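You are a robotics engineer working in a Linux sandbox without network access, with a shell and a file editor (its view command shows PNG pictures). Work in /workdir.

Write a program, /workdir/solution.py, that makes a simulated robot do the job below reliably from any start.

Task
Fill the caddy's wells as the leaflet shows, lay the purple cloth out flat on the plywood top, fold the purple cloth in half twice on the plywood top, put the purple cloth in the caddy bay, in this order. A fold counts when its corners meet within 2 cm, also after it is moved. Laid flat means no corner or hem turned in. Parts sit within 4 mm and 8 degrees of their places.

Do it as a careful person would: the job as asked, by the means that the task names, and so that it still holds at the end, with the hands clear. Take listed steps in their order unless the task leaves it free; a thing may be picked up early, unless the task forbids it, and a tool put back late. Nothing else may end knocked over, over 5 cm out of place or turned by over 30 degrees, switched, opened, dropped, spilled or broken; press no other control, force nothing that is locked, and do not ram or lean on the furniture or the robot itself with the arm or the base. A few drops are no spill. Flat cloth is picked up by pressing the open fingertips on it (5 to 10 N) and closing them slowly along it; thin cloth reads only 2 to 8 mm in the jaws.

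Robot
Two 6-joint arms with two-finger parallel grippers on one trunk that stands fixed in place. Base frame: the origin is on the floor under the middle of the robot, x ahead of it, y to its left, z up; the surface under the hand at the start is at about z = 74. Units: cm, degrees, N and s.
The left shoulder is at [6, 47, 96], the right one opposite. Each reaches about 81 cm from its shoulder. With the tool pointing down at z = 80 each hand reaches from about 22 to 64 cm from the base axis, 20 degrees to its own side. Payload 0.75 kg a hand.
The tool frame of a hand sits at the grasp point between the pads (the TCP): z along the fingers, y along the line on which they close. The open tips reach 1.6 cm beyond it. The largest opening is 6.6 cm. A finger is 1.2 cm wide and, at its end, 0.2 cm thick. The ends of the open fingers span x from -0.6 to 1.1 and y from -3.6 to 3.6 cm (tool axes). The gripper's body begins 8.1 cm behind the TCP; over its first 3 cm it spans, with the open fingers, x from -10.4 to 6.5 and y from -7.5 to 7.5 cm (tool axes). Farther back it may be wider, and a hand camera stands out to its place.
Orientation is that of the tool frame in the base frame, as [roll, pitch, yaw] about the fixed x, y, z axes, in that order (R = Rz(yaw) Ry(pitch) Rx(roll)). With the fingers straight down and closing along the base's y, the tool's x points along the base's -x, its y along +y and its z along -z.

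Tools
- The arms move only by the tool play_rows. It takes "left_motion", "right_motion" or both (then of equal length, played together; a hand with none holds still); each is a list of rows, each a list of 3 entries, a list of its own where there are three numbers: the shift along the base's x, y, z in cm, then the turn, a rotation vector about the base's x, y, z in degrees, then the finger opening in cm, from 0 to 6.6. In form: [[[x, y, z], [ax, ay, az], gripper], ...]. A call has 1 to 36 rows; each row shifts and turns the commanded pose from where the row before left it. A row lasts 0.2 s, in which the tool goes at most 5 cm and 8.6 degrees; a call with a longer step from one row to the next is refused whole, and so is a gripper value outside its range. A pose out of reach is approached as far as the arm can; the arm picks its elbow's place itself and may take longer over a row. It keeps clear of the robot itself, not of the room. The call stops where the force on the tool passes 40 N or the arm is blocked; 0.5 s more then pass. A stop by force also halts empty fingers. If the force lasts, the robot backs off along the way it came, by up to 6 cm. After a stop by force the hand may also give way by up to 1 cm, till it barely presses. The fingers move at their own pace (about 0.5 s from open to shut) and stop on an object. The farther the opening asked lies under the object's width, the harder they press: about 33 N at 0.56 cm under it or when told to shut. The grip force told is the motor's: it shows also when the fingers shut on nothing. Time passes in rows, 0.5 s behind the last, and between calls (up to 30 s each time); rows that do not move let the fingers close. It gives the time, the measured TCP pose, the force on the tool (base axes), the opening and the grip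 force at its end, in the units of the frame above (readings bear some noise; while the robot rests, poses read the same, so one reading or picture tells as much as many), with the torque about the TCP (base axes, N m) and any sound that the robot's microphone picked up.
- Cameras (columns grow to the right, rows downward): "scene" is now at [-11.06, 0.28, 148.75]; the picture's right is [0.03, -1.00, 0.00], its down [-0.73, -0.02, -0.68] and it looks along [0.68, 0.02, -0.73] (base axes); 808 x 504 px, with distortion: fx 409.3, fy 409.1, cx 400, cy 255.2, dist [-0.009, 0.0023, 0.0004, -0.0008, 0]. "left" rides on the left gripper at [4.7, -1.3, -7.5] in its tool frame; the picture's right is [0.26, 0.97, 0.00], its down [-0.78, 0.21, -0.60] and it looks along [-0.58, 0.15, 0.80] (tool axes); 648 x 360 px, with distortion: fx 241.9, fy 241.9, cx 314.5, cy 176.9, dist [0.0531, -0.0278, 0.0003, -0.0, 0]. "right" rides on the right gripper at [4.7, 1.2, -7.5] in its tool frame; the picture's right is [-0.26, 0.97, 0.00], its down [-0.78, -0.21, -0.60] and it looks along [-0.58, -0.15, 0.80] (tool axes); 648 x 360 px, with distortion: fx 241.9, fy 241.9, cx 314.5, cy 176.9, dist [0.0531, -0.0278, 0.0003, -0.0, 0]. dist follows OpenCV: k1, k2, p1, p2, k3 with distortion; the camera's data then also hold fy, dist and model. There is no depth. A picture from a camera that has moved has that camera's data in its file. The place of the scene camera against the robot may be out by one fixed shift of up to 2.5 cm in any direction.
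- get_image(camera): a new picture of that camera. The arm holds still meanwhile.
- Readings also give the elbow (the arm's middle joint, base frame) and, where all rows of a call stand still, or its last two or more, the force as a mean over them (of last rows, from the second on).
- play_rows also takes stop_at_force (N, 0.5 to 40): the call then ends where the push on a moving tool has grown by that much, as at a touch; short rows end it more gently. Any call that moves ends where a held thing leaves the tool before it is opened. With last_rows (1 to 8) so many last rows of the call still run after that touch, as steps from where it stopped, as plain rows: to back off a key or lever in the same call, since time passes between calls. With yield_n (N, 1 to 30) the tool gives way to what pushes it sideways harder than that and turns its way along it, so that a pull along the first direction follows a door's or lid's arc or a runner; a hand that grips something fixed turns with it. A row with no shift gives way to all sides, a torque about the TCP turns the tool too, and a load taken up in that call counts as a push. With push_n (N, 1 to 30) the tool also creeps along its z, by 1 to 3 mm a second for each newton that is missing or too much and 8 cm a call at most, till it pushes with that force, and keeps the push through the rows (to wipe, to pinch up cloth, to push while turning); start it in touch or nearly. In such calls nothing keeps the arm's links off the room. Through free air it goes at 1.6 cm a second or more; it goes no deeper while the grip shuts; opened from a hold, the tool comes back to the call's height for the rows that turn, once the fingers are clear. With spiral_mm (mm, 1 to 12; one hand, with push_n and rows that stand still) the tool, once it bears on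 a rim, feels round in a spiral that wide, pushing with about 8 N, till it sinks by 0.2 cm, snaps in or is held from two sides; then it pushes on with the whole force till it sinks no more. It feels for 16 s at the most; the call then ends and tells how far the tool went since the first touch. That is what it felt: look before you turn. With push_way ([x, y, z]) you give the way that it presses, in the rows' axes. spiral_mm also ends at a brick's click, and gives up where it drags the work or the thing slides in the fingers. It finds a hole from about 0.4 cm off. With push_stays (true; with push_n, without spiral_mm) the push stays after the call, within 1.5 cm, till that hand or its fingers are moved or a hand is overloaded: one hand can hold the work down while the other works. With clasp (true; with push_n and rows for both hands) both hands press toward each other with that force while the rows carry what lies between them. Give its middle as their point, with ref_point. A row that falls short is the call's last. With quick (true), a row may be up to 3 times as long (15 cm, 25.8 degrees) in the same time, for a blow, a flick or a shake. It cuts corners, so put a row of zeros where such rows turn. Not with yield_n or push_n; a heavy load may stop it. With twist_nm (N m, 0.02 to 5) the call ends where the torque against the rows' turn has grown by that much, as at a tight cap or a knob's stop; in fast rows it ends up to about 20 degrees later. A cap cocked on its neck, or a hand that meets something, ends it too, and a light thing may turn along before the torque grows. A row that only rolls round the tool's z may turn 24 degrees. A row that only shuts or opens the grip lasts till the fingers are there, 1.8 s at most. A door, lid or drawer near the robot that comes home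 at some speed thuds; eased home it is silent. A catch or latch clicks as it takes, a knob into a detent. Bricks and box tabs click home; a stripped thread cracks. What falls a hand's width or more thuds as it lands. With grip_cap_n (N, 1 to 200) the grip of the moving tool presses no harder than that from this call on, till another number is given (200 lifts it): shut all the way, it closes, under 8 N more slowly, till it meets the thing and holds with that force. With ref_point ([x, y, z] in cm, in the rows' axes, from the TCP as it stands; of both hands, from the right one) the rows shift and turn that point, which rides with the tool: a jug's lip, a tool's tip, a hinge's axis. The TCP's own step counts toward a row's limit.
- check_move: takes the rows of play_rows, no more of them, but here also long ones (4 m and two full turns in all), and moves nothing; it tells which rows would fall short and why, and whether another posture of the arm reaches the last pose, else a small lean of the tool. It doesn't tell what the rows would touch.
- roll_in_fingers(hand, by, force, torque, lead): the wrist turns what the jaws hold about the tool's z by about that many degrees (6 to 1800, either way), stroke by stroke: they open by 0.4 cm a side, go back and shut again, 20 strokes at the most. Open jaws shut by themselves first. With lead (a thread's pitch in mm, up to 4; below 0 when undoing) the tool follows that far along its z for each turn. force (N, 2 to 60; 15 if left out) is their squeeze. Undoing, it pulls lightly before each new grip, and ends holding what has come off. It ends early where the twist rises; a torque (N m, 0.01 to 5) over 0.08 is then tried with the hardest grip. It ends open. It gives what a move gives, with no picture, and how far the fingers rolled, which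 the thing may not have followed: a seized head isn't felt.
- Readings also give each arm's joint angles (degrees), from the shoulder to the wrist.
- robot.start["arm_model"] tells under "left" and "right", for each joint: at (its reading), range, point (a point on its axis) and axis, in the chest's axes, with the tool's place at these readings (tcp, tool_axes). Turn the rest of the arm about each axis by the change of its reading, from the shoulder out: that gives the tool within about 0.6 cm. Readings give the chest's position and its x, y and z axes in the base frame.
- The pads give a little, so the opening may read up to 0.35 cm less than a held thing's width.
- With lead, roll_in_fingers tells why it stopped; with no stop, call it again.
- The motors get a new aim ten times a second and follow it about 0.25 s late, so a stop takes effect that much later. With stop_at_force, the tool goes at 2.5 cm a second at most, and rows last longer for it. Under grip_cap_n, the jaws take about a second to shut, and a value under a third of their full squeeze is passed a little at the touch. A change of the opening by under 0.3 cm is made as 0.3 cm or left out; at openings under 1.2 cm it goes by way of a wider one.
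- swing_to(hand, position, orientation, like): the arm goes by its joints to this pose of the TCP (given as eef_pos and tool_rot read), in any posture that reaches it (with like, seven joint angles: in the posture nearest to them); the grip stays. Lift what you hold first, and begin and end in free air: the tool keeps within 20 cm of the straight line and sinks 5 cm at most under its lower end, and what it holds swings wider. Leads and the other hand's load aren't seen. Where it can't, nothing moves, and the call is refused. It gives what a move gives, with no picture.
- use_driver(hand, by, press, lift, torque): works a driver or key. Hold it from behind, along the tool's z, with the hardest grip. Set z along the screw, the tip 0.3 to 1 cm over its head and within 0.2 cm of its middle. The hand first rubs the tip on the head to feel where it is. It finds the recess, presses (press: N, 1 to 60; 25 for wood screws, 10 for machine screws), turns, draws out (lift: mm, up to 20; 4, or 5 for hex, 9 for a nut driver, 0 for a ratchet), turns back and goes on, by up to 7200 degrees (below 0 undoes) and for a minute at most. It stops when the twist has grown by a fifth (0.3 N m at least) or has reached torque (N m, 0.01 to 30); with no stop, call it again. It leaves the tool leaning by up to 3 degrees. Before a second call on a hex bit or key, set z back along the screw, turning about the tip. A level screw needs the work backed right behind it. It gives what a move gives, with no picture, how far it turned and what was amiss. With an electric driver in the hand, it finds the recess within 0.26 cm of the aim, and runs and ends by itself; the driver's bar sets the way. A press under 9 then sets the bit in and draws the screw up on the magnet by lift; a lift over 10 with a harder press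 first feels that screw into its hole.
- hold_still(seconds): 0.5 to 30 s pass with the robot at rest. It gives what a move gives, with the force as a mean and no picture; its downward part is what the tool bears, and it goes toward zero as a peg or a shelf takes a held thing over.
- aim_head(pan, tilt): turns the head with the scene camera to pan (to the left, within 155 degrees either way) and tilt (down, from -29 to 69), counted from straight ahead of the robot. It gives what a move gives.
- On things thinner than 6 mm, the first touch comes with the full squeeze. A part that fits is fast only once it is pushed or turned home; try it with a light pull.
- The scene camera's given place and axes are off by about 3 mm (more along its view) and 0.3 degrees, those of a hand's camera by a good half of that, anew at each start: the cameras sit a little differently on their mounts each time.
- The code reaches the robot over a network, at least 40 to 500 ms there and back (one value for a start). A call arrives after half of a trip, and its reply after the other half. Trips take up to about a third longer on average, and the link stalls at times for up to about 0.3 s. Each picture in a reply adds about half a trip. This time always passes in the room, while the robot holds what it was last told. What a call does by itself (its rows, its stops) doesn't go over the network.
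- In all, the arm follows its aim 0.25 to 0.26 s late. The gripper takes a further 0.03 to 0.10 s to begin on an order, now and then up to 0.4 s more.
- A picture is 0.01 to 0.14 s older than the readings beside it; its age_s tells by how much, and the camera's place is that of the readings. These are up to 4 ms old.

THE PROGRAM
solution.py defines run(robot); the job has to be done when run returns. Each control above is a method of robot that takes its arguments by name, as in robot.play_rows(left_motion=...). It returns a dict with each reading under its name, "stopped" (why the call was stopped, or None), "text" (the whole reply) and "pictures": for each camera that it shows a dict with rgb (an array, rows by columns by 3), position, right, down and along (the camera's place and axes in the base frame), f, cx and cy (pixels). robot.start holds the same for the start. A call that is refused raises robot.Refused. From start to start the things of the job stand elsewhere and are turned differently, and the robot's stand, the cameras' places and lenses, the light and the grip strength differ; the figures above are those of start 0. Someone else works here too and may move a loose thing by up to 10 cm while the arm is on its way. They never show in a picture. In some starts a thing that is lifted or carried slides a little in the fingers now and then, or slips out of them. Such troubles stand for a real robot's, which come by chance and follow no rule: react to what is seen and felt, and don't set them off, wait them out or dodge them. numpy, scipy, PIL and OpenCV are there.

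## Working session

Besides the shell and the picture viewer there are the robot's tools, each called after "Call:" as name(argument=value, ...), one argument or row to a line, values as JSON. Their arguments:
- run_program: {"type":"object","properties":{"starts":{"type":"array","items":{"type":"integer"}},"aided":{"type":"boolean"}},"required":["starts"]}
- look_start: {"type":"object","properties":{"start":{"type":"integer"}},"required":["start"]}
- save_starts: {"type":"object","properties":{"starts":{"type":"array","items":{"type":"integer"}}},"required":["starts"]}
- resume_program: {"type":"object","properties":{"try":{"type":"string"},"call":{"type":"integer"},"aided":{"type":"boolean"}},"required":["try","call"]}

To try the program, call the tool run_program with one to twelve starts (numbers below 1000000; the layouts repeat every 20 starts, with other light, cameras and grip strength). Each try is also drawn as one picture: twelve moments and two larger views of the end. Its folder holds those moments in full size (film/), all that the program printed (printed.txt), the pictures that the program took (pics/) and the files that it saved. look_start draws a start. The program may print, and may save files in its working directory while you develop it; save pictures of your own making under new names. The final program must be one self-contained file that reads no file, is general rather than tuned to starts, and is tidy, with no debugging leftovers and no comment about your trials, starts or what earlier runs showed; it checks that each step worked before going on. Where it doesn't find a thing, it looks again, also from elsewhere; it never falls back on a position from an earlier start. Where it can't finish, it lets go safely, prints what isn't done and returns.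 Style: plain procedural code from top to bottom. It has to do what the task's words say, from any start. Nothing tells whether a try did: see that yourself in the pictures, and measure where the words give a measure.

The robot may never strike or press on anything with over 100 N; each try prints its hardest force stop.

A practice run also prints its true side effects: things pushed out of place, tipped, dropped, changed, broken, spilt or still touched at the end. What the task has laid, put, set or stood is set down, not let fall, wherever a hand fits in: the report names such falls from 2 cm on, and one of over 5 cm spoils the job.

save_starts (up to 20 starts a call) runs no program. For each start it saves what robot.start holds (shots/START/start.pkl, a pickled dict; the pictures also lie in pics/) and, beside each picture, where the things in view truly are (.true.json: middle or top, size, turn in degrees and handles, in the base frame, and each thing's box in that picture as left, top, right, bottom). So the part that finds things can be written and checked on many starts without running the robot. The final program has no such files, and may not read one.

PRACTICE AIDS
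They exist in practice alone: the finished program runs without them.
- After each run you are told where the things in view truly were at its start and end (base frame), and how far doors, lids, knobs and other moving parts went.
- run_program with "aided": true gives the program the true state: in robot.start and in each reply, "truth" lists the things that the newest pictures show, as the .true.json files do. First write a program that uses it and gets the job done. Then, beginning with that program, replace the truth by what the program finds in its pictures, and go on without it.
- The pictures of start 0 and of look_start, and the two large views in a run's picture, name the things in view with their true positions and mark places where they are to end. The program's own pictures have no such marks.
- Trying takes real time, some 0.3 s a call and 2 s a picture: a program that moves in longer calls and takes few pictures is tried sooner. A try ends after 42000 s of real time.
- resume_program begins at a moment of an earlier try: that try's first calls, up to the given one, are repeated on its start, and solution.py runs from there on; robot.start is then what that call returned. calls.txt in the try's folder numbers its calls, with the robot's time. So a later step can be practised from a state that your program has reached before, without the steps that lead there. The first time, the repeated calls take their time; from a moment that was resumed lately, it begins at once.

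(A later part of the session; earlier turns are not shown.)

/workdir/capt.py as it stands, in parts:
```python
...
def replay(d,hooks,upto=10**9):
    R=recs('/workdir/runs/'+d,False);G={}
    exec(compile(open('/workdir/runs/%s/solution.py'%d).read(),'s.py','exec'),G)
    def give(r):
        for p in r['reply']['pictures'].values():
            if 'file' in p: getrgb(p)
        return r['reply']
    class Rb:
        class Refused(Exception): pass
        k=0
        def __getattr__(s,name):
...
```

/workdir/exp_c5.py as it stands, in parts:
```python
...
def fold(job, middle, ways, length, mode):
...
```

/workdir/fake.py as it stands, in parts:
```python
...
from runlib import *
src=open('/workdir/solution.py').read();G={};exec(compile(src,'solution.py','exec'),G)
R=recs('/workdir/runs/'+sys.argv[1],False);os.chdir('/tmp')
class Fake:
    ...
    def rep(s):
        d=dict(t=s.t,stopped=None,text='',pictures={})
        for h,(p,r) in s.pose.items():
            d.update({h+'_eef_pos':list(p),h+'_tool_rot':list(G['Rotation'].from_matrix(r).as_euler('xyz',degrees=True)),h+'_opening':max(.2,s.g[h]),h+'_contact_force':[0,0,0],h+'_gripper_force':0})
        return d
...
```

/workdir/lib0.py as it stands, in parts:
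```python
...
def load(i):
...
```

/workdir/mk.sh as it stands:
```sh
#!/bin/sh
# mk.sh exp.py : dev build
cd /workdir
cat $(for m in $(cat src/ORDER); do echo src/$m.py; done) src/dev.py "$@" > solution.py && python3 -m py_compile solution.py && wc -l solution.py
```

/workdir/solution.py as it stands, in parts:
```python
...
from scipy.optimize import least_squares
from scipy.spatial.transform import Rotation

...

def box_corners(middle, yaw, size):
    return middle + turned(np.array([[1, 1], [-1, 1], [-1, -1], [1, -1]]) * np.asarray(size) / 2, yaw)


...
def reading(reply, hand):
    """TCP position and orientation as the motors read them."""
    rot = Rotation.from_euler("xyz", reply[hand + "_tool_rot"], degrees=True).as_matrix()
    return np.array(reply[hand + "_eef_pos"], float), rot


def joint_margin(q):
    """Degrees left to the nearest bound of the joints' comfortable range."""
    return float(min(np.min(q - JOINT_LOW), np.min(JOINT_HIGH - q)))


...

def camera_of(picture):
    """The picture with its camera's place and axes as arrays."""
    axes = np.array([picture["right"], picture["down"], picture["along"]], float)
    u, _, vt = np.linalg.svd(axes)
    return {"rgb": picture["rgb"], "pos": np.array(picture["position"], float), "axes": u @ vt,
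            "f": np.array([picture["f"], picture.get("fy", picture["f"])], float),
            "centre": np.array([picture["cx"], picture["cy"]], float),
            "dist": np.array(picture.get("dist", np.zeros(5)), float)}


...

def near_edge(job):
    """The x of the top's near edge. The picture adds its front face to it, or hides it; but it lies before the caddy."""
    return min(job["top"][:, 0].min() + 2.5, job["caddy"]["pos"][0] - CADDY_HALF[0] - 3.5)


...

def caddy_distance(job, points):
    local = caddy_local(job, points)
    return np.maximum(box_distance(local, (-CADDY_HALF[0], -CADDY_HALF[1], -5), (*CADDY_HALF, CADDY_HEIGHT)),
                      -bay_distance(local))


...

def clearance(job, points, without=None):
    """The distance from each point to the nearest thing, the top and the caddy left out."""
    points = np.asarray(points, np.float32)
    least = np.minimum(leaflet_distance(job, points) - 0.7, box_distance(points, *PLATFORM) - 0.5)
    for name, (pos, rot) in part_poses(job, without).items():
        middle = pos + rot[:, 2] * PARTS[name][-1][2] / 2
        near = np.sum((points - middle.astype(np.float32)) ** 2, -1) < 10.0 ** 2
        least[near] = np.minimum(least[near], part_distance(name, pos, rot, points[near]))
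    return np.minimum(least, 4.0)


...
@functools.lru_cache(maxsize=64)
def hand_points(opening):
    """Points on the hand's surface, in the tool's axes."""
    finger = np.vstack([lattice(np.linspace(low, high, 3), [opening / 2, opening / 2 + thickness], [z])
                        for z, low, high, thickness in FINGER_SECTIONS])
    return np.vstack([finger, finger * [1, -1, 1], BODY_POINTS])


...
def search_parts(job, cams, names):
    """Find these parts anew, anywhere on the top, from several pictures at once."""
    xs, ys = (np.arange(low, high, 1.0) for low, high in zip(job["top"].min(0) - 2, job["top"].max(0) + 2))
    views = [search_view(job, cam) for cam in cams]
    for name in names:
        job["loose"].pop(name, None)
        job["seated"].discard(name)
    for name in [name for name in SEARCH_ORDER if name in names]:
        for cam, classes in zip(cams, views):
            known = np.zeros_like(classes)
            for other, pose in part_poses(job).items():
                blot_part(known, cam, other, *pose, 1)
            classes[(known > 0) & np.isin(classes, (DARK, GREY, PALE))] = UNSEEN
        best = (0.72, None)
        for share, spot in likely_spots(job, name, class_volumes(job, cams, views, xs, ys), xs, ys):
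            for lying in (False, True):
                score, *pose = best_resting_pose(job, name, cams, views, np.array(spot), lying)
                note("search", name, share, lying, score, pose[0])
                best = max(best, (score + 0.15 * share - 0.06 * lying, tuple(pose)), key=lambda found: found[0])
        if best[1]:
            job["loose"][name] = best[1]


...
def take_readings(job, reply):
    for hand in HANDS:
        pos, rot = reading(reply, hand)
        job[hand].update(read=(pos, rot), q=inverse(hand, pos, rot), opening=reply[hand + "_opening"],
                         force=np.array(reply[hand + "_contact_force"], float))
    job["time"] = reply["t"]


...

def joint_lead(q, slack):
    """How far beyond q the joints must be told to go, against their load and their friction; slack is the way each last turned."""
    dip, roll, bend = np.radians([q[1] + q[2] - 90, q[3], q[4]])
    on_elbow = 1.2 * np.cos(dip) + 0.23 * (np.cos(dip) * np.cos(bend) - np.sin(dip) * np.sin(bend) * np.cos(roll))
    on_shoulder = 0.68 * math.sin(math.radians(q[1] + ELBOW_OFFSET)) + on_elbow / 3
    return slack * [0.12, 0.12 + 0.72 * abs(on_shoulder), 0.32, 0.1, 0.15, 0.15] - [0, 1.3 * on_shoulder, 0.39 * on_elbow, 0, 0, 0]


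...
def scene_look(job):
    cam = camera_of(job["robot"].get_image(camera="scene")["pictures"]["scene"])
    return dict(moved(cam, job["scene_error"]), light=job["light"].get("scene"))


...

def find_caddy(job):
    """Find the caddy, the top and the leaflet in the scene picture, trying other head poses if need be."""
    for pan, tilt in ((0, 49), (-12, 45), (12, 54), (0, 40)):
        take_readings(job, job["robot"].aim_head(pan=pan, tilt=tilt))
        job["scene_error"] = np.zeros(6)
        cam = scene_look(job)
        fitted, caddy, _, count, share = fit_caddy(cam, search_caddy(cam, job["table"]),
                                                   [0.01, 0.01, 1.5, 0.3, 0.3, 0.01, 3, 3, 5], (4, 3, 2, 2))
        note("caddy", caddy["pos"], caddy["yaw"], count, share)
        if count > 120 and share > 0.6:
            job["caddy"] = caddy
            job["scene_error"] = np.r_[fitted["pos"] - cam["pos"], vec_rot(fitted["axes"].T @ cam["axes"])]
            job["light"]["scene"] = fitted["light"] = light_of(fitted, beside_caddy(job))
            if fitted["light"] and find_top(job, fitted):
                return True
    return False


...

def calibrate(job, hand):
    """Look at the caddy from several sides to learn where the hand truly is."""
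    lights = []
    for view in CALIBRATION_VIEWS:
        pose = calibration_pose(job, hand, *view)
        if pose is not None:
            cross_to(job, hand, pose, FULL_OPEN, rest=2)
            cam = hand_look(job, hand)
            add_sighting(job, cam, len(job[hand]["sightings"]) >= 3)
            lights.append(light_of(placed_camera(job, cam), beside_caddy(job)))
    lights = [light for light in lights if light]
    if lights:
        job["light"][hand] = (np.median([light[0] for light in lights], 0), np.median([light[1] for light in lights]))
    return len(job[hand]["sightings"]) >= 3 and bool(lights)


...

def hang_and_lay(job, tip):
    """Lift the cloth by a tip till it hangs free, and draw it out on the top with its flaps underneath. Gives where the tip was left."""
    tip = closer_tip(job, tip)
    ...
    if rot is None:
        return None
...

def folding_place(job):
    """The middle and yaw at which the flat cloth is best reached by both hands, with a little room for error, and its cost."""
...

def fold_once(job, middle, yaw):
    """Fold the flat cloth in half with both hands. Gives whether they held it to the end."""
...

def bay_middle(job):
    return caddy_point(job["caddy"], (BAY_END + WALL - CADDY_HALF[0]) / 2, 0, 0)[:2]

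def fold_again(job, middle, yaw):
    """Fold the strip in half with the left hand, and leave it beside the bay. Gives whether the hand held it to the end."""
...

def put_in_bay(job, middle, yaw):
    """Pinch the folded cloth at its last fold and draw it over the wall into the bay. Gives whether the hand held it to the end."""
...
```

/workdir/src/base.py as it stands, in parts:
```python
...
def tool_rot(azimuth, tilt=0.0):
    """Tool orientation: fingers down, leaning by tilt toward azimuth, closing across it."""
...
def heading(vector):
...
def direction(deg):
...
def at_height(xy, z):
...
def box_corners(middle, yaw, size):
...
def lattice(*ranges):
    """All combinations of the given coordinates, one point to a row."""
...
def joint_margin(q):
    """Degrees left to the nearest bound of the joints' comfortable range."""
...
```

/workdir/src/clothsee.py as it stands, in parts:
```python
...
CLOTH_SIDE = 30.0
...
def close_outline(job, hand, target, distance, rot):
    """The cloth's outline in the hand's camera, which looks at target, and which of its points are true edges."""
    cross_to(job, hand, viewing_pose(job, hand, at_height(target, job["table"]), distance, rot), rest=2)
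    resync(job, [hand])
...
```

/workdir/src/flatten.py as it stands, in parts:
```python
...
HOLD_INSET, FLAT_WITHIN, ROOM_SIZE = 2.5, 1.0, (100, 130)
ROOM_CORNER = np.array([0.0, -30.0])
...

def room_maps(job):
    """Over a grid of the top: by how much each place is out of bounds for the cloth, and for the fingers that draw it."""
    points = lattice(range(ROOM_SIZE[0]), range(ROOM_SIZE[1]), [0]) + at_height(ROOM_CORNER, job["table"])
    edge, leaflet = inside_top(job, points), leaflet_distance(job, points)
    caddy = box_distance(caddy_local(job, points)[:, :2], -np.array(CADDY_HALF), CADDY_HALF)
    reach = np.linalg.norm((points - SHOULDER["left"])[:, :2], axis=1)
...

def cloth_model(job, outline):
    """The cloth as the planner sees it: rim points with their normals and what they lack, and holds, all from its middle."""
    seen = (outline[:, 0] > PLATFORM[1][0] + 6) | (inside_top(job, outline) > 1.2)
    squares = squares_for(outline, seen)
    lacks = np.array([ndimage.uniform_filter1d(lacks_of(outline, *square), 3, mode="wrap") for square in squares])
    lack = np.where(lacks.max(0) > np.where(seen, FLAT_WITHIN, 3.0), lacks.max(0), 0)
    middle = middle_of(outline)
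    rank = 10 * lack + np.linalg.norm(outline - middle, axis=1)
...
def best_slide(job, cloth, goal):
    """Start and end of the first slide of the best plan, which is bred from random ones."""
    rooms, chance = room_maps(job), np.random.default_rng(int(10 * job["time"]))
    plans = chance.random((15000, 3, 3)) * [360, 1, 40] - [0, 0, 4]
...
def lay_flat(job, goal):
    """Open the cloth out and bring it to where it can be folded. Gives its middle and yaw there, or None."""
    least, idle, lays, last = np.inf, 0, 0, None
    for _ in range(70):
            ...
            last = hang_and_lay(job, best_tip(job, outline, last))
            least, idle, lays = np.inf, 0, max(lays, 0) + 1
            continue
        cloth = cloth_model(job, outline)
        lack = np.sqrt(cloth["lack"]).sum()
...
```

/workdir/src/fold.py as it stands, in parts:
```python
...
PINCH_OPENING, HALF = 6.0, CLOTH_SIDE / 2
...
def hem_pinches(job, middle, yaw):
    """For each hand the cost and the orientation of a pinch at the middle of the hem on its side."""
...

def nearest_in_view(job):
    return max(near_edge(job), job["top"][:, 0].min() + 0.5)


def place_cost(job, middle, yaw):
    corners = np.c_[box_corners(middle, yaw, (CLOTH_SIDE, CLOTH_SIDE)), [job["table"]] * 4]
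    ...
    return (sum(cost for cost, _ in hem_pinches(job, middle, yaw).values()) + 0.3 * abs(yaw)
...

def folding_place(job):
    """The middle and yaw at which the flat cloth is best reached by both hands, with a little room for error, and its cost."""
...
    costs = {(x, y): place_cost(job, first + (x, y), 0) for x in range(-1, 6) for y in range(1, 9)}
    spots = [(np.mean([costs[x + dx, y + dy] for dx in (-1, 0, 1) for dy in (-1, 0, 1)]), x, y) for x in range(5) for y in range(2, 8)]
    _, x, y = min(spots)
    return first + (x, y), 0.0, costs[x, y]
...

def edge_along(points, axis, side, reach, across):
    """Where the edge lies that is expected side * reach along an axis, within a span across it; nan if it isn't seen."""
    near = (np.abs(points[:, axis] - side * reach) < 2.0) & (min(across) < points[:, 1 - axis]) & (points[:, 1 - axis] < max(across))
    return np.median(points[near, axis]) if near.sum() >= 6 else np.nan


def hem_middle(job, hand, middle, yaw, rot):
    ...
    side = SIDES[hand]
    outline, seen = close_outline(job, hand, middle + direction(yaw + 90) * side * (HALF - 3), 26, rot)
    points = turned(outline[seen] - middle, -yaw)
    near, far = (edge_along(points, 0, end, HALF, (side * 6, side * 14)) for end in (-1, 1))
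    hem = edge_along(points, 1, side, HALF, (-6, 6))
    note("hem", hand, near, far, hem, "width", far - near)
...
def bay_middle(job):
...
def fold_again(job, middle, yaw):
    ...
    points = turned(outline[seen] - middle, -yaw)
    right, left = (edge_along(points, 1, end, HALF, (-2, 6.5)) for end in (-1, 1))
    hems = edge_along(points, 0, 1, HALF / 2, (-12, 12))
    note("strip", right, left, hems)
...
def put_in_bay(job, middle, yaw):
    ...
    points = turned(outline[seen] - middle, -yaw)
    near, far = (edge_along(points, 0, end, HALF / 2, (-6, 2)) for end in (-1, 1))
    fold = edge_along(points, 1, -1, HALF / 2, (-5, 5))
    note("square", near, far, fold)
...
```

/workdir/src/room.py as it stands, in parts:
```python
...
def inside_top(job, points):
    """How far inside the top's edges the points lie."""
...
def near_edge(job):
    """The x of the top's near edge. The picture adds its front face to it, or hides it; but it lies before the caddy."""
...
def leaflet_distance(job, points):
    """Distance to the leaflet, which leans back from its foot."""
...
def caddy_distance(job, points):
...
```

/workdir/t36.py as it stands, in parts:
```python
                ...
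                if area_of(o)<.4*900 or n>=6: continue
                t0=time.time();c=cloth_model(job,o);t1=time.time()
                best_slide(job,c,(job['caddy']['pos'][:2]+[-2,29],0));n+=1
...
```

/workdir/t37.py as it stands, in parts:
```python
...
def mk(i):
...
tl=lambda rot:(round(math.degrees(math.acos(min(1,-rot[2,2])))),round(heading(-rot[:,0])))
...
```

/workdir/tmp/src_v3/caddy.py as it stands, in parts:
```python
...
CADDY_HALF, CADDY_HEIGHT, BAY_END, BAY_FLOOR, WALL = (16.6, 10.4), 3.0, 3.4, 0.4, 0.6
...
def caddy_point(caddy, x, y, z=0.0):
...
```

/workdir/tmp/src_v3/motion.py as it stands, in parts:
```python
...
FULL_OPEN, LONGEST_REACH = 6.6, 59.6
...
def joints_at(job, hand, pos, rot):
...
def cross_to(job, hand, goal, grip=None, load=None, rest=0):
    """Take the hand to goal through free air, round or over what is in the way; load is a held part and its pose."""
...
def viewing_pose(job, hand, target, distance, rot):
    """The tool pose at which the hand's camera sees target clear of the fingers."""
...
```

```bash
cd /workdir && cat > fake4.py <<'E'
# dry run of the cloth steps with a drawn cloth: fake4.py LAYOUT
import sys,os,numpy as np,lib0,cv2
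src=open('/workdir/solution.py').read();G={};exec(compile(src,'solution.py','exec'),G)
S,T=lib0.load(int(sys.argv[1]));os.chdir('/tmp')
A=np.array
st={'poly':A([[38,20],[55,24],[50,38],[40,36.]]),'n':0}
class Fake:
    class Refused(Exception): pass
    def __init__(s):
        s.start=dict(S,truth=list(T.values()))
        s.pose={h:G['reading'](s.start,h) for h in ('left','right')};s.cmd=dict(s.pose);s.g={'left':6.6,'right':6.6};s.t=0;s.first=True
        s.mount={}
        for h in s.pose:
            c=G['camera_of'](S['pictures'][h]);p,r=s.pose[h];s.mount[h]=(r.T@(c['pos']-p),c['axes']@r)
    def rep(s):
        d=dict(t=s.t,stopped=None,text='',pictures={},truth=list(T.values()))
        for h,(p,r) in s.pose.items():
            d.update({h+'_eef_pos':list(p),h+'_tool_rot':list(G['Rotation'].from_matrix(r).as_euler('xyz',degrees=True)),h+'_opening':max(.2,s.g[h]),h+'_contact_force':[0,0,0],h+'_gripper_force':0})
        return d
    def play_rows(s,**k):
        n=0
        for h in s.pose:
            rows=k.get(h+'_motion',[]);assert len(rows)<=36;n=max(n,len(rows))
            for a,b,g in rows:
                assert np.linalg.norm(a)<=5 and np.linalg.norm(b)<=8.6 and 0<=g<=6.6,(a,b,g)
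                s.cmd[h]=(s.cmd[h][0]+a,G['rot_vec'](b)@s.cmd[h][1]);s.g[h]=g
                qc=G['inverse'](h,*s.cmd[h]);q=G['inverse'](h,*s.pose[h]);one=np.ones(6)
                s.pose[h]=G['forward'](h,np.clip(q,qc-G['joint_lead'](qc,one),qc-G['joint_lead'](qc,-one)))
                st.setdefault('track',[]).append((h,s.pose[h],g))
        s.t+=.2*n+.6
        return s.rep()
    def aim_head(s,**k): return s.rep()
    def hold_still(s,**k): return s.rep()
    def get_image(s,camera):
        p=dict(S['pictures'][camera])
        if s.first: s.first=False
        else:
            if camera!='scene':
                pos,rot=s.pose[camera];m=s.mount[camera];ax=m[1]@rot.T
                p.update(position=pos+rot@m[0],right=ax[0],down=ax[1],along=ax[2])
            cam=G['camera_of'](p);im=np.full(p['rgb'].shape,(200,170,125),np.uint8);im[:30]=120
            P=st['poly'];P=np.vstack([np.linspace(a,b,20) for a,b in zip(P,np.roll(P,-1,0))])
            if camera=='scene': cam=G['moved'](cam,st['job']['scene_error'])
            cv2.fillPoly(im,[(G['project'](cam,np.c_[P,np.full(len(P),74.2)])*8).astype(np.int32)],(120,70,150),cv2.LINE_AA,3);p['rgb']=im
        return dict(s.rep(),pictures={camera:p})
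def after(name,fn):
    f=G[name]
    def g(job,*a):
        st['job']=job;t0=job['time'];r=f(job,*a);fn(job,r,*a);print(name,round(job['time']-t0,1),r if name!='find_caddy' else '');return r
    G[name]=g
box=G['box_corners']
G['calibrate']=lambda job,h:True
after('find_caddy',lambda *a:0)
after('folding_place',lambda job,r:st.update(goal=r))
after('hang_and_lay',lambda job,*a:st.update(poly=A([[26,45],[54,33],[66,45],[54,57.]])))
def slid(job,*a):
    st['n']+=1;st['poly']=box(A([45,40]),20,(30,30)) if st['n']==1 else box(st['goal'][0]+[.5,.4],2,(30,30))
after('slide',slid)
after('fold_once',lambda job,*a:st.update(poly=box(A([max(29.5,G['near_edge'](job)+1)+7,st['goal'][0][1]+1]),1,(14.8,29.7))))
after('fold_again',lambda job,*a:st.update(poly=box(G['bay_middle'](job)+[1,20.8],1,(14.8,14.8))))
after('put_in_bay',lambda job,*a:st.update(poly=box(G['bay_middle'](job)+[0,0],1,(14.8,14.8))))
if os.path.exists('log.txt'): os.remove('log.txt')
G['run'](Fake())
job=st['job'];worst={}
for h,(p,r),g in st['track']:
    P=p+G['hand_points'](round(g,1))@r.T
    for k,v in (('things',G['clearance'](job,P).min()),('caddy',G['caddy_distance'](job,P).min()),('margin',G['joint_margin'](G['inverse'](h,p,r)))):
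        if v<worst.get((h,k),(99,))[0]: worst[h,k]=(round(float(v),1),p.round(0).tolist())
print(worst)
E
timeout 500 python3 fake4.py 1; cut -c1-220 /tmp/log.txt | tail -70
```

```text
find_caddy 0.0 
folding_place 0.0 (array([45.38017346, 19.03392566]), 0.0, np.float64(20.38820512135356))
hang_and_lay 17.2 [69.5 50.5]
slide 10.0 None
slide 9.4 None
fold_once 17.2 False
{('left', 'things'): (2.2, [46.0, 6.0, 76.0]), ('left', 'caddy'): (2.2, [43.0, 5.0, 76.0]), ('left', 'margin'): (1.8, [70.0, 50.0, 77.0]), ('right', 'things'): (4.0, [29.0, -75.0, 104.0]), ('right', 'caddy'): (6.9, [45.0, -5.0, 86.0]), ('right', 'margin'): (27.6, [45.0, -5.0, 86.0])}
[0 0 0] LAYOUT 1 {'force1': 12, 'inset2': 4.5, 'open2': 6.0, 'force2': 12, 'inset3': 2.0, 'open3': 4.0, 'force3': 10, 'high3': 9}
[3 3 0] caddy [50.48, -9.37, 74.0] 0.02 351 0.9
[4 4 1] GOAL (array([45.38017346, 19.03392566]), 0.0, np.float64(20.38820512135356)) [44.18, -9.37]
[6 6 1] SEE 0.24 21.8 0 open 0.21 top 80.2 [[40.9, 27.5, 74.1], [48.2, 20.4, 74.1], [40.1, 25.0, 78.2], [50.5, 41.7, 74.3]] sides [17.1, 10.2, 10.2, 20.1]
[8 9 1] closer 2.13 [0.06, -0.08]
[10 13 1] gathered [([48.59, 35.52, 74.2], 0.2, [0.0, 0.0, 0.0])]
[10 13 1] lay [1.0, 0.0] [52.0, 50.5] [45, 14, 44, 3, 2]
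[11 20 1] carried [([69.5, 50.5, 75.1], 0.2)]
[15 26 1] SEE 0.55 39.79 0 open 0.21 top 80.2 [[40.9, 27.5, 74.1], [48.2, 20.4, 74.1], [40.1, 25.0, 78.2], [50.5, 41.7, 74.3]] sides [17.1, 10.2, 10.2, 20.1]
[15 26 1] lack 50.5 11.7 (array([45.07769003, 45.09588278]), np.float64(-45.0))
[15 26 3] plan 58.28 [[(54+36j), (42+5j)], [(54+16j), (62+58j)], [(67+43j), (68+29j)]]
[18 35 3] slid [0.0, 0.0, 0.09]
[21 41 3] SEE 1.02 42.37 0 open 0.21 top 80.2 [[40.9, 27.5, 74.1], [48.2, 20.4, 74.1], [40.1, 25.0, 78.2], [50.5, 41.7, 74.3]] sides [17.1, 10.2, 10.2, 20.1]
[21 41 3] lack 0.0 0.0 (array([45.02751815, 40.06195036]), np.float64(20.0))
[21 41 3] place [-0.35, 21.03] 20.0 293.54 20.39
[21 41 4] plan 2.24 [[(49+28j), (46+6j)], [(58+28j), (58+28j)], [(38+6j), (38+6j)]]
[24 49 4] slid [-0.0, 0.01, 0.09]
[27 56 4] SEE 1.02 42.52 0 open 0.21 top 80.2 [[40.9, 27.5, 74.1], [48.2, 20.4, 74.1], [40.1, 25.0, 78.2], [50.5, 41.7, 74.3]] sides [17.1, 10.2, 10.2, 20.1]
[27 56 4] lack 0.0 0.0 (array([45.91417113, 19.49938109]), np.float64(2.0))
[27 56 4] place [0.53, 0.47] 2.0 24.4 20.39
[27 56 4] FLAT (array([45.91417113, 19.49938109]), np.float64(2.0))
[27 56 4] GAPS flat [10.2, 20.1, 17.1, 10.2, 4.9, 21.4] [[40.9, 27.5, 74.1], [48.2, 20.4, 74.1], [40.1, 25.0, 78.2], [50.5, 41.7, 74.3]] top 80.2
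[29 61 4] hem right -15.11 15.04 -15.13 width 30.14
[31 65 4] hem left -15.11 15.03 nan width 30.14
[36 76 4] FOLD1 False (array([38.38507631, 20.03183585]), 1.217061996459961, array([15.05298669, 30.05164213]))
[36 76 4] GAPS fold1 [10.2, 20.1, 17.1, 10.2, 4.9, 21.4] [[40.9, 27.5, 74.1], [48.2, 20.4, 74.1], [40.1, 25.0, 78.2], [50.5, 41.7, 74.3]] top 80.2
```

```bash
cd /workdir && sed -i 's/distance, rot), rest=2)\n    resync/XX/' src/clothsee.py && python3 - <<'E'
def sub(f,a,b):
    s=open(f).read();assert s.count(a)==1,(f,a,s.count(a));open(f,'w').write(s.replace(a,b))
sub('/workdir/src/clothsee.py','distance, rot), rest=2)','distance, rot), FULL_OPEN, rest=2)')
E
./mk.sh exp_k1.py; for L in 1 2 3 6; do timeout 500 python3 fake4.py $L | tail -5;  done; cut -c1-200 /tmp/log.txt | grep -v GAPS| tail -42
```

```text
2549 solution.py
slide 9.4 None
fold_once 32.8 True
fold_again 20.4 True
put_in_bay 28.0 True
{('left', 'things'): (2.2, [46.0, 6.0, 76.0]), ('left', 'caddy'): (0.8, [43.0, -15.0, 78.0]), ('left', 'margin'): (0.0, [43.0, -15.0, 78.0]), ('right', 'things'): (1.7, [46.0, 6.0, 77.0]), ('right', 'caddy'): (1.4, [46.0, 6.0, 77.0]), ('right', 'margin'): (0.9, [46.0, 6.0, 77.0])}
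hang_and_lay 17.2 [64.5 58.5]
slide 8.8 None
slide 9.4 None
fold_once 18.2 False
{('left', 'things'): (1.0, [28.0, 16.0, 76.0]), ('left', 'caddy'): (4.9, [28.0, 16.0, 76.0]), ('left', 'margin'): (1.5, [62.0, 63.0, 76.0]), ('right', 'things'): (4.0, [34.0, -70.0, 103.0]), ('right', 'caddy'): (7.0, [33.0, 5.0, 86.0]), ('right', 'margin'): (11.9, [33.0, 5.0, 86.0])}
slide 7.6 None
slide 7.8 None
slide 9.4 None
slide 9.0 None
{('left', 'things'): (1.5, [44.0, 13.0, 76.0]), ('left', 'caddy'): (5.2, [50.0, 12.0, 76.0]), ('left', 'margin'): (3.1, [66.0, 55.0, 77.0]), ('right', 'things'): (4.0, [33.0, -13.0, 102.0]), ('right', 'caddy'): (23.8, [33.0, -13.0, 102.0]), ('right', 'margin'): (30.9, [33.0, -13.0, 102.0])}
slide 10.0 None
fold_once 33.2 True
fold_again 21.0 True
put_in_bay 26.0 True
{('left', 'things'): (2.1, [29.0, 27.0, 77.0]), ('left', 'caddy'): (1.4, [38.0, -5.0, 77.0]), ('left', 'margin'): (1.6, [41.0, -5.0, 76.0]), ('right', 'things'): (2.1, [30.0, -1.0, 77.0]), ('right', 'caddy'): (1.6, [39.0, -25.0, 78.0]), ('right', 'margin'): (1.6, [43.0, -1.0, 84.0])}
[15 26 1] lack 51.71 11.83 (array([45.07528313, 45.11380466]), np.float64(-45.0))
[15 26 2] plan 38.41 [[(53+36j), (40-5j)], [(52+6j), (57+50j)], [(59+23j), (63+20j)]]
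[18 36 2] slid [-0.0, 0.01, 0.18]
[21 43 2] SEE 1.02 42.52 0 open 0.21 top 79.6 [[37.6, 9.5, 74.1], [44.7, 2.2, 74.1], [36.7, 7.0, 77.3], [49.7, 19.5, 74.1]] sides [15.7, 10.2, 9.9, 18.3]
[21 43 2] lack 0.0 0.0 (array([45.09782451, 39.99074678]), np.float64(20.0))
[21 43 2] place [4.1, 28.97] 20.0 230.66 4.79
[21 43 3] plan 2.53 [[(51+29j), (46-1j)], [(33+13j), (28+11j)], [(32-2j), (32-2j)]]
[24 52 3] slid [0.01, 0.04, 0.19]
[27 59 3] SEE 1.02 42.44 0 open 0.21 top 79.6 [[37.6, 9.5, 74.1], [44.7, 2.2, 74.1], [36.7, 7.0, 77.3], [49.7, 19.5, 74.1]] sides [15.7, 10.2, 9.9, 18.3]
[27 59 3] lack 0.0 0.0 (array([41.54193341, 11.4689783 ]), np.float64(2.0))
[27 59 3] place [0.54, 0.45] 2.0 5.51 4.79
[27 59 3] FLAT (array([41.54193341, 11.4689783 ]), np.float64(2.0))
[29 64 3] hem right -15.09 15.05 -15.12 width 30.14
[31 69 4] hem left -15.11 15.04 15.02 width 30.15
[31 69 4] SPOT right [42.01, -2.55] to corners [12.84, 5.49, 10.93, 23.38]
[31 69 4] SPOT left [41.02, 25.38] to corners [16.22, 23.46, 18.85, 10.51]
[33 72 4] touch [[-0.01, -0.02, 0.6], [0.01, -0.01, 0.6]]
[34 75 4] gathered [([41.01, 25.37, 74.6], 0.2, [0.0, 0.0, 0.0]), ([42.03, -2.56, 74.6], 0.2, [0.0, 0.0, 0.0])]
[35 75 4] PEEK gathered [('left', [41.0, 25.4, 74.6], 0.2), ('right', [42.0, -2.6, 74.6], 0.2)]
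[36 77 4] carried [([41.0, 25.8, 79.5], 0.2), ([42.0, -3.0, 79.5], 0.2)]
[39 77 4] PEEK tent [('left', [41.0, 25.8, 79.5], 0.2), ('right', [42.0, -3.0, 79.5], 0.2)]
[40 80 4] carried [([51.0, 26.8, 85.5], 0.2), ([51.1, -2.0, 85.6], 0.2)]
[41 84 4] carried [([29.5, 26.8, 75.0], 0.2), ([29.5, -2.0, 75.0], 0.2)]
[46 95 4] FOLD1 True (array([36.5185954 , 12.02502658]), 0.9100257158279419, array([15.22403489, 30.06918946]))
[48 100 4] strip -14.92 14.91 7.46
[48 100 4] SPOT left [39.48, 12.06] to corners [3.14, 11.16, 5.74, 12.69]
[50 103 4] touch [[-0.0, 0.0, 0.6]]
[51 106 4] gathered [([39.48, 12.06, 74.9], 0.2, [0.0, 0.0, 0.0])]
[52 106 4] PEEK gathered 2 [('left', [39.5, 12.1, 74.9], 0.2), ('right', [27.4, -62.0, 104.5], 2.0)]
[53 109 4] carried [([37.6, 18.1, 85.5], 0.2)]
[54 109 4] PEEK hang 2 [('left', [37.6, 18.1, 85.5], 0.2), ('right', [27.4, -62.0, 104.5], 2.0)]
[55 113 4] carried [([37.6, -5.6, 75.0], 0.2)]
[56 113 4] PEEK laid 2 [('left', [37.6, -5.6, 75.0], 0.2), ('right', [27.4, -62.0, 104.5], 2.0)]
[62 123 4] FOLD2 True (array([40.16576968,  1.51294685]), 1.000722885131836, array([15.212067  , 15.21159744]))
[62 123 4] carrier [(np.float64(231.6), 'left'), (np.float64(2.9), 'right')]
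[64 128 4] square -7.47 7.46 -7.47
[66 132 4] touch [[0.0, -0.0, 0.6]]
[67 135 4] gathered [([40.26, -3.96, 75.6], 0.2, [0.0, 0.0, 0.0])]
[68 135 4] PEEK gathered 3 [('left', [31.3, 58.0, 102.4], 6.6), ('right', [40.3, -4.0, 75.6], 0.2)]
[69 139 4] carried [([39.1, -25.8, 76.0], 0.2)]
[70 139 4] PEEK laid 3 [('left', [31.3, 58.0, 102.4], 6.6), ('right', [39.1, -25.8, 76.0], 0.2)]
[77 150 5] BAY True (array([ 39.17418769, -19.29108309]), 1.0974342823028564, array([15.19518751, 15.21748339])) [39.14, -19.31]
```

```bash
cd /workdir && python3 - <<'E'
def sub(f,a,b):
    s=open(f).read();assert s.count(a)==1,(f,a,s.count(a));open(f,'w').write(s.replace(a,b))
sub('src/fold.py','''def nearest_in_view(job):
    return max(near_edge(job), job["top"][:, 0].min() + 0.5)


''','')
sub('src/fold.py','''+ 3 * max(0, nearest_in_view(job) - corners[:, 0].min()) ** 2 + 20 * max(0, 1 - caddy_distance(job, hem).min()))''',
'''+ 3 * max(0, near_edge(job) - corners[:, 0].min()) ** 2 + 0.5 * max(0, job["top"][:, 0].min() + 1 - corners[:, 0].min())
            + 20 * max(0, 1 - caddy_distance(job, hem).min()))''')
sub('src/fold.py','''    first = np.array([nearest_in_view(job) - 1, caddy_point(job["caddy"], 0, CADDY_HALF[1], 0)[1]]) + HALF
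    costs = {(x, y): place_cost(job, first + (x, y), 0) for x in range(-1, 6) for y in range(1, 9)}
    spots = [(np.mean([costs[x + dx, y + dy] for dx in (-1, 0, 1) for dy in (-1, 0, 1)]), x, y) for x in range(5) for y in range(2, 8)]
''','''    first = np.array([near_edge(job) - 1, caddy_point(job["caddy"], 0, CADDY_HALF[1], 0)[1]]) + HALF
    costs = {(x, y): place_cost(job, first + (x, y), 0) for x in range(-1, 11) for y in range(1, 8)}
    spots = [(np.mean([costs[x + dx, y + dy] for dx in (-1, 0, 1) for dy in (-1, 0, 1)]), x, y) for x in range(10) for y in range(2, 7)]
''')
sub('src/flatten.py','''def room_maps(job):
    """Over a grid of the top: by how much each place is out of bounds for the cloth, and for the fingers that draw it."""
    points = lattice(range(ROOM_SIZE[0]), range(ROOM_SIZE[1]), [0]) + at_height(ROOM_CORNER, job["table"])
    edge, leaflet = inside_top(job, points), leaflet_distance(job, points)
''','''def room_maps(job, in_view=True):
    """Over a grid of the top: by how much each place is out of bounds for the cloth, and for the fingers that draw it."""
    points = lattice(range(ROOM_SIZE[0]), range(ROOM_SIZE[1]), [0]) + at_height(ROOM_CORNER, job["table"])
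    hidden = 0 if in_view else job["top"][:, 0].min() + 2.5 - near_edge(job)
    edge, leaflet = inside_top(job, points + [hidden, 0, 0]), leaflet_distance(job, points)
''')
sub('src/flatten.py','''def cloth_model(job, outline):
    """The cloth as the planner sees it: rim points with their normals and what they lack, and holds, all from its middle."""
''','''def cloth_model(job, outline, was_flat):
    """The cloth as the planner sees it: rim points with their normals and what they lack, and holds, all from its middle.

    The robot's platform hides the near strip of the top; a cloth that was flat is taken to be so there."""
''')
sub('src/flatten.py','''np.where(seen, FLAT_WITHIN, 3.0), lacks.max(0), 0)
''','''np.where(seen, FLAT_WITHIN, 12 if was_flat else 2), lacks.max(0), 0)
    if not lack.any():
        corners = box_corners(*squares[0], (CLOTH_SIDE, CLOTH_SIDE))
        outline = np.linspace(corners, np.roll(corners, -1, 0), 120, endpoint=False, axis=1).reshape(-1, 2)
        lack, lacks = np.zeros(len(outline)), np.zeros((1, len(outline)))
''')
sub('src/flatten.py','rooms, chance = room_maps(job),','rooms, chance = room_maps(job, cloth["lack"].any()),')
sub('src/flatten.py','least, idle, lays, last = np.inf, 0, 0, None','least, idle, lays, last, lack = np.inf, 0, 0, None, np.inf')
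sub('src/flatten.py','least, idle, lays = np.inf, 0, max(lays, 0) + 1','least, idle, lays, lack = np.inf, 0, max(lays, 0) + 1, np.inf')
sub('src/flatten.py','cloth = cloth_model(job, outline)','cloth = cloth_model(job, outline, lack == 0)')
E
sed -i 's/c=cloth_model(job,o)/c=cloth_model(job,o,False)/' t36.py
./mk.sh exp_k1.py; for L in 3 2; do timeout 500 python3 fake4.py $L | tail -5;  done; cut -c1-200 /tmp/log.txt | grep -v GAPS| tail -12
python3 - <<'E'
from t37 import *
for i in (2,3,5,9,19,1,16):
    job,T=mk(i);g=folding_place(job);b=bay_middle(job);P=hem_pinches(job,g[0],0)
    print(i,b,'goal',g[0]-b,round(g[2],1),{h:(round(c,1),tl(r)) for h,(c,r) in P.items()})
    print(np.array([[min(999,place_cost(job,g[0]+[x,y],0)) for y in range(-3,4)] for x in range(-2,4)]).round(0))
E
```

```text
2553 solution.py
slide 9.4 None
fold_once 34.8 True
fold_again 20.0 True
put_in_bay 28.4 True
{('left', 'things'): (0.6, [27.0, 11.0, 76.0]), ('left', 'caddy'): (1.2, [38.0, 9.0, 77.0]), ('left', 'margin'): (2.1, [31.0, -11.0, 80.0]), ('right', 'things'): (1.3, [34.0, 10.0, 76.0]), ('right', 'caddy'): (2.3, [34.0, 10.0, 76.0]), ('right', 'margin'): (1.7, [43.0, 11.0, 84.0])}
hang_and_lay 17.2 [64.5 58.5]
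slide 8.8 None
slide 9.4 None
fold_once 18.4 False
{('left', 'things'): (0.6, [27.0, 16.0, 76.0]), ('left', 'caddy'): (5.2, [27.0, 16.0, 76.0]), ('left', 'margin'): (1.0, [62.0, 63.0, 76.0]), ('right', 'things'): (4.0, [34.0, -70.0, 103.0]), ('right', 'caddy'): (7.0, [32.0, 5.0, 86.0]), ('right', 'margin'): (11.7, [32.0, 5.0, 86.0])}
[21 38 3] SEE 1.03 42.72 0 open 0.23 top 79.8 [[40.3, 35.4, 74.1], [46.7, 28.6, 74.1], [47.3, 30.2, 77.4], [48.6, 48.7, 74.1]] sides [15.7, 9.3, 3.7, 18.8]
[21 38 3] lack 0.0 0.0 (array([45.08970131, 39.9986193 ]), np.float64(20.0))
[21 38 3] place [9.37, 11.68] 20.0 230.66 27.23
[21 38 4] plan 1.19 [[(41+25j), (27+16j)], [(48+16j), (48+16j)], [(23+16j), (23+16j)]]
[24 46 4] slid [-0.0, 0.01, 0.09]
[27 51 4] SEE 1.02 42.46 0 open 0.23 top 79.8 [[40.3, 35.4, 74.1], [46.7, 28.6, 74.1], [47.3, 30.2, 77.4], [48.6, 48.7, 74.1]] sides [15.7, 9.3, 3.7, 18.8]
[27 51 4] lack 0.0 0.0 (array([36.39728181, 28.76164159]), np.float64(2.0))
[27 51 4] place [0.68, 0.44] 2.0 32.25 27.23
[27 51 4] FLAT (array([36.39728181, 28.76164159]), np.float64(2.0))
[29 57 4] hem right -15.24 nan -15.11 width nan
[31 61 4] hem left -15.26 14.89 15.04 width 30.14
[36 72 5] FOLD1 False (array([36.5227979 , 29.32533244]), 0.9568407535552979, array([15.21782379, 30.10555772]))
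2 [34.52 -1.08] goal [ 1.2 29.4] 27.2 {'left': (np.float64(3.0), (0, 90)), 'right': (np.float64(23.9), (36, 82))}
[[ 71.  38.  32.  34.  36.  44.  80.]
 [ 61.  36.  24.  26.  28.  46.  85.]
 [ 70.  39.  25.  27.  31.  66. 102.]
 [ 69.  47.  31.  27.  34.  81. 224.]
 [ 71.  62.  45.  39.  43. 104. 224.]
 [ 71.  67.  71.  46.  61. 225. 224.]]
3 [31.16 -4.84] goal [ 2.2 28.4] 15.5 {'left': (np.float64(3.3), (0, 90)), 'right': (np.float64(8.9), (16, 90))}
[[73. 16. 18. 20. 19. 21. 23.]
 [73. 18. 14. 16. 18. 18. 20.]
 [72. 20. 16. 16. 18. 20. 22.]
 [79. 19. 15. 17. 18. 19. 21.]
 [78. 33. 19. 22. 23. 21. 23.]
 [94. 54. 43. 28. 25. 20. 22.]]
5 [29.33 -3.92] goal [ 2.2  28.36] 15.4 {'left': (np.float64(3.2), (0, 90)), 'right': (np.float64(8.9), (16, 90))}
[[78. 17. 17. 19. 19. 21. 23.]
 [74. 19. 14. 16. 18. 18. 20.]
 [74. 25. 15. 15. 17. 19. 21.]
 [77. 24. 15. 17. 17. 19. 21.]
 [80. 31. 19. 21. 22. 20. 22.]
 [93. 53. 35. 25. 25. 20. 22.]]
9 [40.12 -5.66] goal [ 0.88 29.38] 22.9 {'left': (np.float64(3.1), (0, 90)), 'right': (np.float64(19.7), (36, 90))}
[[ 59.  28.  29.  31.  33.  35.  39.]
 [ 50.  20.  22.  24.  26.  28.  34.]
 [ 60.  27.  21.  23.  25.  28.  41.]
 [ 59.  32.  21.  23.  27.  32.  68.]
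 [ 72.  48.  33.  27.  32.  56.  92.]
 [ 73.  62.  56.  38.  44.  82. 225.]]
19 [40.01 -3.5 ] goal [-0.51 29.4 ] 30.1 {'left': (np.float64(3.1), (0, 90)), 'right': (np.float64(24.1), (36, 82))}
[[ 82.  44.  46.  48.  50.  55.  72.]
 [ 70.  44.  33.  35.  37.  44.  80.]
 [ 73.  42.  29.  30.  34.  54.  91.]
 [ 70.  47.  31.  27.  35.  73. 225.]
 [ 72.  62.  45.  39.  43.  98. 225.]
 [ 72.  73.  72.  54.  61. 225. 225.]]
1 [44.18 -9.37] goal [ 1.2 28.4] 20.4 {'left': (np.float64(3.3), (0, 90)), 'right': (np.float64(17.1), (28, 90))}
[[95. 43. 27. 29. 31. 33. 35.]
 [86. 47. 20. 22. 24. 26. 28.]
 [83. 57. 23. 20. 22. 25. 27.]
 [92. 61. 32. 21. 25. 28. 32.]
 [94. 70. 48. 35. 28. 32. 47.]
 [99. 72. 62. 57. 40. 43. 79.]]
16 [34.2  -4.89] goal [ 2.2  28.39] 17.0 {'left': (np.float64(3.2), (0, 90)), 'right': (np.float64(13.2), (24, 90))}
[[79. 23. 17. 19. 19. 21. 23.]
 [77. 31. 13. 15. 17. 19. 21.]
 [77. 33. 15. 17. 17. 19. 21.]
 [84. 35. 14. 16. 19. 21. 23.]
 [84. 50. 25. 21. 23. 25. 25.]
 [95. 75. 68. 27. 27. 29. 31.]]
```

```bash
cd /workdir && python3 - <<'E'
def sub(f,a,b):
    s=open(f).read();assert s.count(a)==1,(f,a,s.count(a));open(f,'w').write(s.replace(a,b))
sub('src/fold.py','middle + direction(yaw + 90) * side * (HALF - 3), 26, rot)','middle + direction(yaw + 90) * (1.5 + side * 11.5), 28, rot)')
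E
./mk.sh exp_k1.py; for L in 2 6 19; do timeout 500 python3 fake4.py $L | tail -4; grep -E "hem|strip|square" /tmp/log.txt;  done; cp -r src tmp/src_v4
```

```text
2553 solution.py
slide 8.8 None
slide 9.4 None
fold_once 18.6 False
{('left', 'things'): (0.6, [27.0, 16.0, 76.0]), ('left', 'caddy'): (5.2, [27.0, 16.0, 76.0]), ('left', 'margin'): (1.0, [62.0, 63.0, 76.0]), ('right', 'things'): (4.0, [34.0, -70.0, 103.0]), ('right', 'caddy'): (8.2, [32.0, 6.0, 87.0]), ('right', 'margin'): (13.1, [32.0, 6.0, 87.0])}
[29 57 5] hem right -15.25 nan -15.1 width nan
[31 61 5] hem left -15.24 14.91 15.04 width 30.15
fold_once 33.8 True
fold_again 21.0 True
put_in_bay 26.0 True
{('left', 'things'): (2.1, [29.0, 27.0, 77.0]), ('left', 'caddy'): (1.4, [38.0, -5.0, 77.0]), ('left', 'margin'): (1.6, [41.0, -5.0, 76.0]), ('right', 'things'): (2.1, [30.0, -1.0, 77.0]), ('right', 'caddy'): (1.6, [39.0, -25.0, 78.0]), ('right', 'margin'): (1.3, [43.0, -1.0, 84.0])}
[29 64 4] hem right -15.11 15.04 -15.09 width 30.15
[31 69 4] hem left -15.11 15.03 15.02 width 30.15
[48 100 4] strip -14.92 14.91 7.46
[64 129 5] square -7.47 7.46 -7.47
slide 9.4 None
slide 9.2 None
fold_once 18.4 False
{('left', 'things'): (2.7, [58.0, 14.0, 76.0]), ('left', 'caddy'): (5.5, [58.0, 14.0, 76.0]), ('left', 'margin'): (1.1, [67.0, 56.0, 82.0]), ('right', 'things'): (4.0, [31.0, -73.0, 104.0]), ('right', 'caddy'): (8.2, [36.0, 3.0, 87.0]), ('right', 'margin'): (14.8, [36.0, 3.0, 87.0])}
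[29 59 4] hem right -15.2 nan -15.1 width nan
[31 63 4] hem left -15.2 14.94 15.07 width 30.14
```

```bash
cd /workdir && sed 's/^G\[.run.\](Fake())/_o=G["outline_in_hand"];ims=[]\ndef oh(job,h):\n    o,s=_o(job,h);cam=G["hand_look"](job,h);im=cam["rgb"].copy();im[cam["hidden"]>0]\/\/=2\n    for p in G["project"](cam,np.c_[o[s],np.full(s.sum(),74.2)]): cv2.circle(im,tuple(p.astype(int).tolist()),1,(255,0,0))\n    ims.append(im);return o,s\nG["outline_in_hand"]=oh\nG["run"](Fake());cv2.imwrite("\/workdir\/tmp\/a.png",np.hstack(ims[1:3])[:,:,::-1])/' fake4.py > /tmp/f4.py && cp /tmp/f4.py t38.py && python3 t38.py 2 | tail -1
```

```text
{('left', 'things'): (0.6, [27.0, 16.0, 76.0]), ('left', 'caddy'): (5.2, [27.0, 16.0, 76.0]), ('left', 'margin'): (1.0, [62.0, 63.0, 76.0]), ('right', 'things'): (4.0, [34.0, -70.0, 103.0]), ('right', 'caddy'): (8.2, [32.0, 6.0, 87.0]), ('right', 'margin'): (13.1, [32.0, 6.0, 87.0])}
```

View /workdir/tmp/a.png

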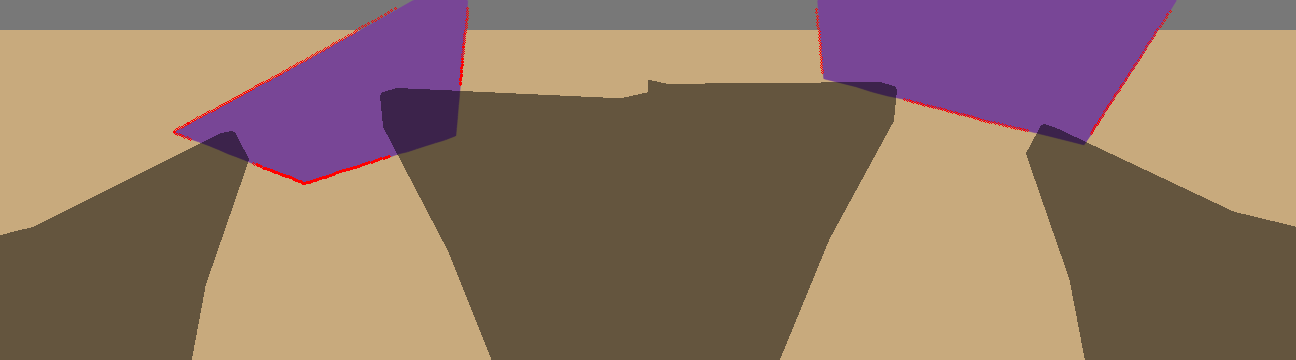

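```bash
cd /workdir && python3 - <<'E'
def sub(f,a,b):
    s=open(f).read();assert s.count(a)==1,(f,a,s.count(a));open(f,'w').write(s.replace(a,b))
sub('src/clothsee.py','''    cross_to(job, hand, viewing_pose(job, hand, at_height(target, job["table"]), distance, rot), FULL_OPEN, rest=2)
''','''    poses = [viewing_pose(job, hand, at_height(target, job["table"]), distance, tool_rot(heading(-rot[:, 0]), tilt))
             for tilt in sorted(range(-30, 41, 5), key=abs)]
    cross_to(job, hand, max(poses, key=lambda pose: min(joint_margin(joints_at(job, hand, *pose)), 2)), FULL_OPEN, rest=2)
''')
sub('src/fold.py','''def edge_along(points, axis, side, reach, across):
    """Where the edge lies that is expected side * reach along an axis, within a span across it; nan if it isn't seen."""
    near = (np.abs(points[:, axis] - side * reach) < 2.0) & (min(across) < points[:, 1 - axis]) & (points[:, 1 - axis] < max(across))
    return np.median(points[near, axis]) if near.sum() >= 6 else np.nan
''','''def edge_along(points, axis, expected, across, span):
    """Where on an axis an edge lies, read within span of a place across it, from the points nearest to that; nan if it isn't seen."""
    off = np.abs(points[:, 1 - axis] - across)
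    near = np.flatnonzero((np.abs(points[:, axis] - expected) < 2.0) & (off < span))
    return np.median(points[near[np.argsort(off[near])[:32]], axis]) if len(near) >= 8 else np.nan
''')
sub('src/fold.py','edge_along(points, 0, end, HALF, (side * 6, side * 14))','edge_along(points, 0, end * HALF, side * 10, 16)')
sub('src/fold.py','edge_along(points, 1, side, HALF, (-6, 6))','edge_along(points, 1, side * HALF, 0, 10)')
sub('src/fold.py','edge_along(points, 1, end, HALF, (-2, 6.5))','edge_along(points, 1, end * HALF, 2, 6)')
sub('src/fold.py','edge_along(points, 0, 1, HALF / 2, (-12, 12))','edge_along(points, 0, HALF / 2, 0, 12)')
sub('src/fold.py','edge_along(points, 0, end, HALF / 2, (-6, 2))','edge_along(points, 0, end * HALF / 2, -2, 6)')
sub('src/fold.py','edge_along(points, 1, -1, HALF / 2, (-5, 5))','edge_along(points, 1, -HALF / 2, 0, 5)')
E
./mk.sh exp_k1.py; for L in 2 19 3; do timeout 500 python3 fake4.py $L | tail -4; grep -E "hem|strip|square" /tmp/log.txt;  done; python3 t38.py 2 | tail -1
```

```text
2556 solution.py
fold_once 36.4 True
fold_again 20.0 True
put_in_bay 26.6 True
{('left', 'things'): (0.6, [27.0, 16.0, 76.0]), ('left', 'caddy'): (1.2, [35.0, 13.0, 77.0]), ('left', 'margin'): (1.0, [62.0, 63.0, 76.0]), ('right', 'things'): (-0.5, [29.0, 16.0, 78.0]), ('right', 'caddy'): (1.4, [37.0, 15.0, 77.0]), ('right', 'margin'): (1.1, [37.0, 15.0, 77.0])}
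[29 58 5] hem right -15.24 14.91 -15.11 width 30.15
[31 62 5] hem left -15.24 14.9 15.04 width 30.14
[48 93 5] strip -14.93 14.91 7.46
[64 119 5] square -7.48 7.43 -7.48
fold_once 35.8 True
fold_again 20.0 True
put_in_bay 28.0 True
{('left', 'things'): (2.1, [29.0, 42.0, 77.0]), ('left', 'caddy'): (1.1, [39.0, 10.0, 77.0]), ('left', 'margin'): (1.1, [67.0, 56.0, 82.0]), ('right', 'things'): (-0.5, [29.0, 13.0, 78.0]), ('right', 'caddy'): (1.4, [40.0, 13.0, 77.0]), ('right', 'margin'): (1.5, [40.0, 13.0, 77.0])}
[29 60 4] hem right -15.2 14.94 -15.07 width 30.14
[31 64 4] hem left -15.2 14.94 15.06 width 30.13
[48 95 4] strip -14.92 14.91 7.45
[64 121 4] square -7.5 7.43 -7.49
fold_once 35.0 True
fold_again 20.2 True
put_in_bay 28.6 True
{('left', 'things'): (0.6, [27.0, 11.0, 76.0]), ('left', 'caddy'): (1.2, [38.0, 9.0, 77.0]), ('left', 'margin'): (2.1, [31.0, -11.0, 80.0]), ('right', 'things'): (1.3, [34.0, 11.0, 76.0]), ('right', 'caddy'): (2.4, [34.0, 11.0, 76.0]), ('right', 'margin'): (1.5, [43.0, 11.0, 84.0])}
[29 60 5] hem right -15.24 14.9 -15.09 width 30.14
[31 64 5] hem left -15.23 14.91 15.05 width 30.15
[48 95 5] strip -14.94 14.9 7.48
[64 121 5] square -7.49 7.44 -7.49
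{('left', 'things'): (0.6, [27.0, 16.0, 76.0]), ('left', 'caddy'): (1.2, [35.0, 13.0, 77.0]), ('left', 'margin'): (1.0, [62.0, 63.0, 76.0]), ('right', 'things'): (-0.5, [29.0, 16.0, 78.0]), ('right', 'caddy'): (1.4, [37.0, 15.0, 77.0]), ('right', 'margin'): (1.1, [37.0, 15.0, 77.0])}
```

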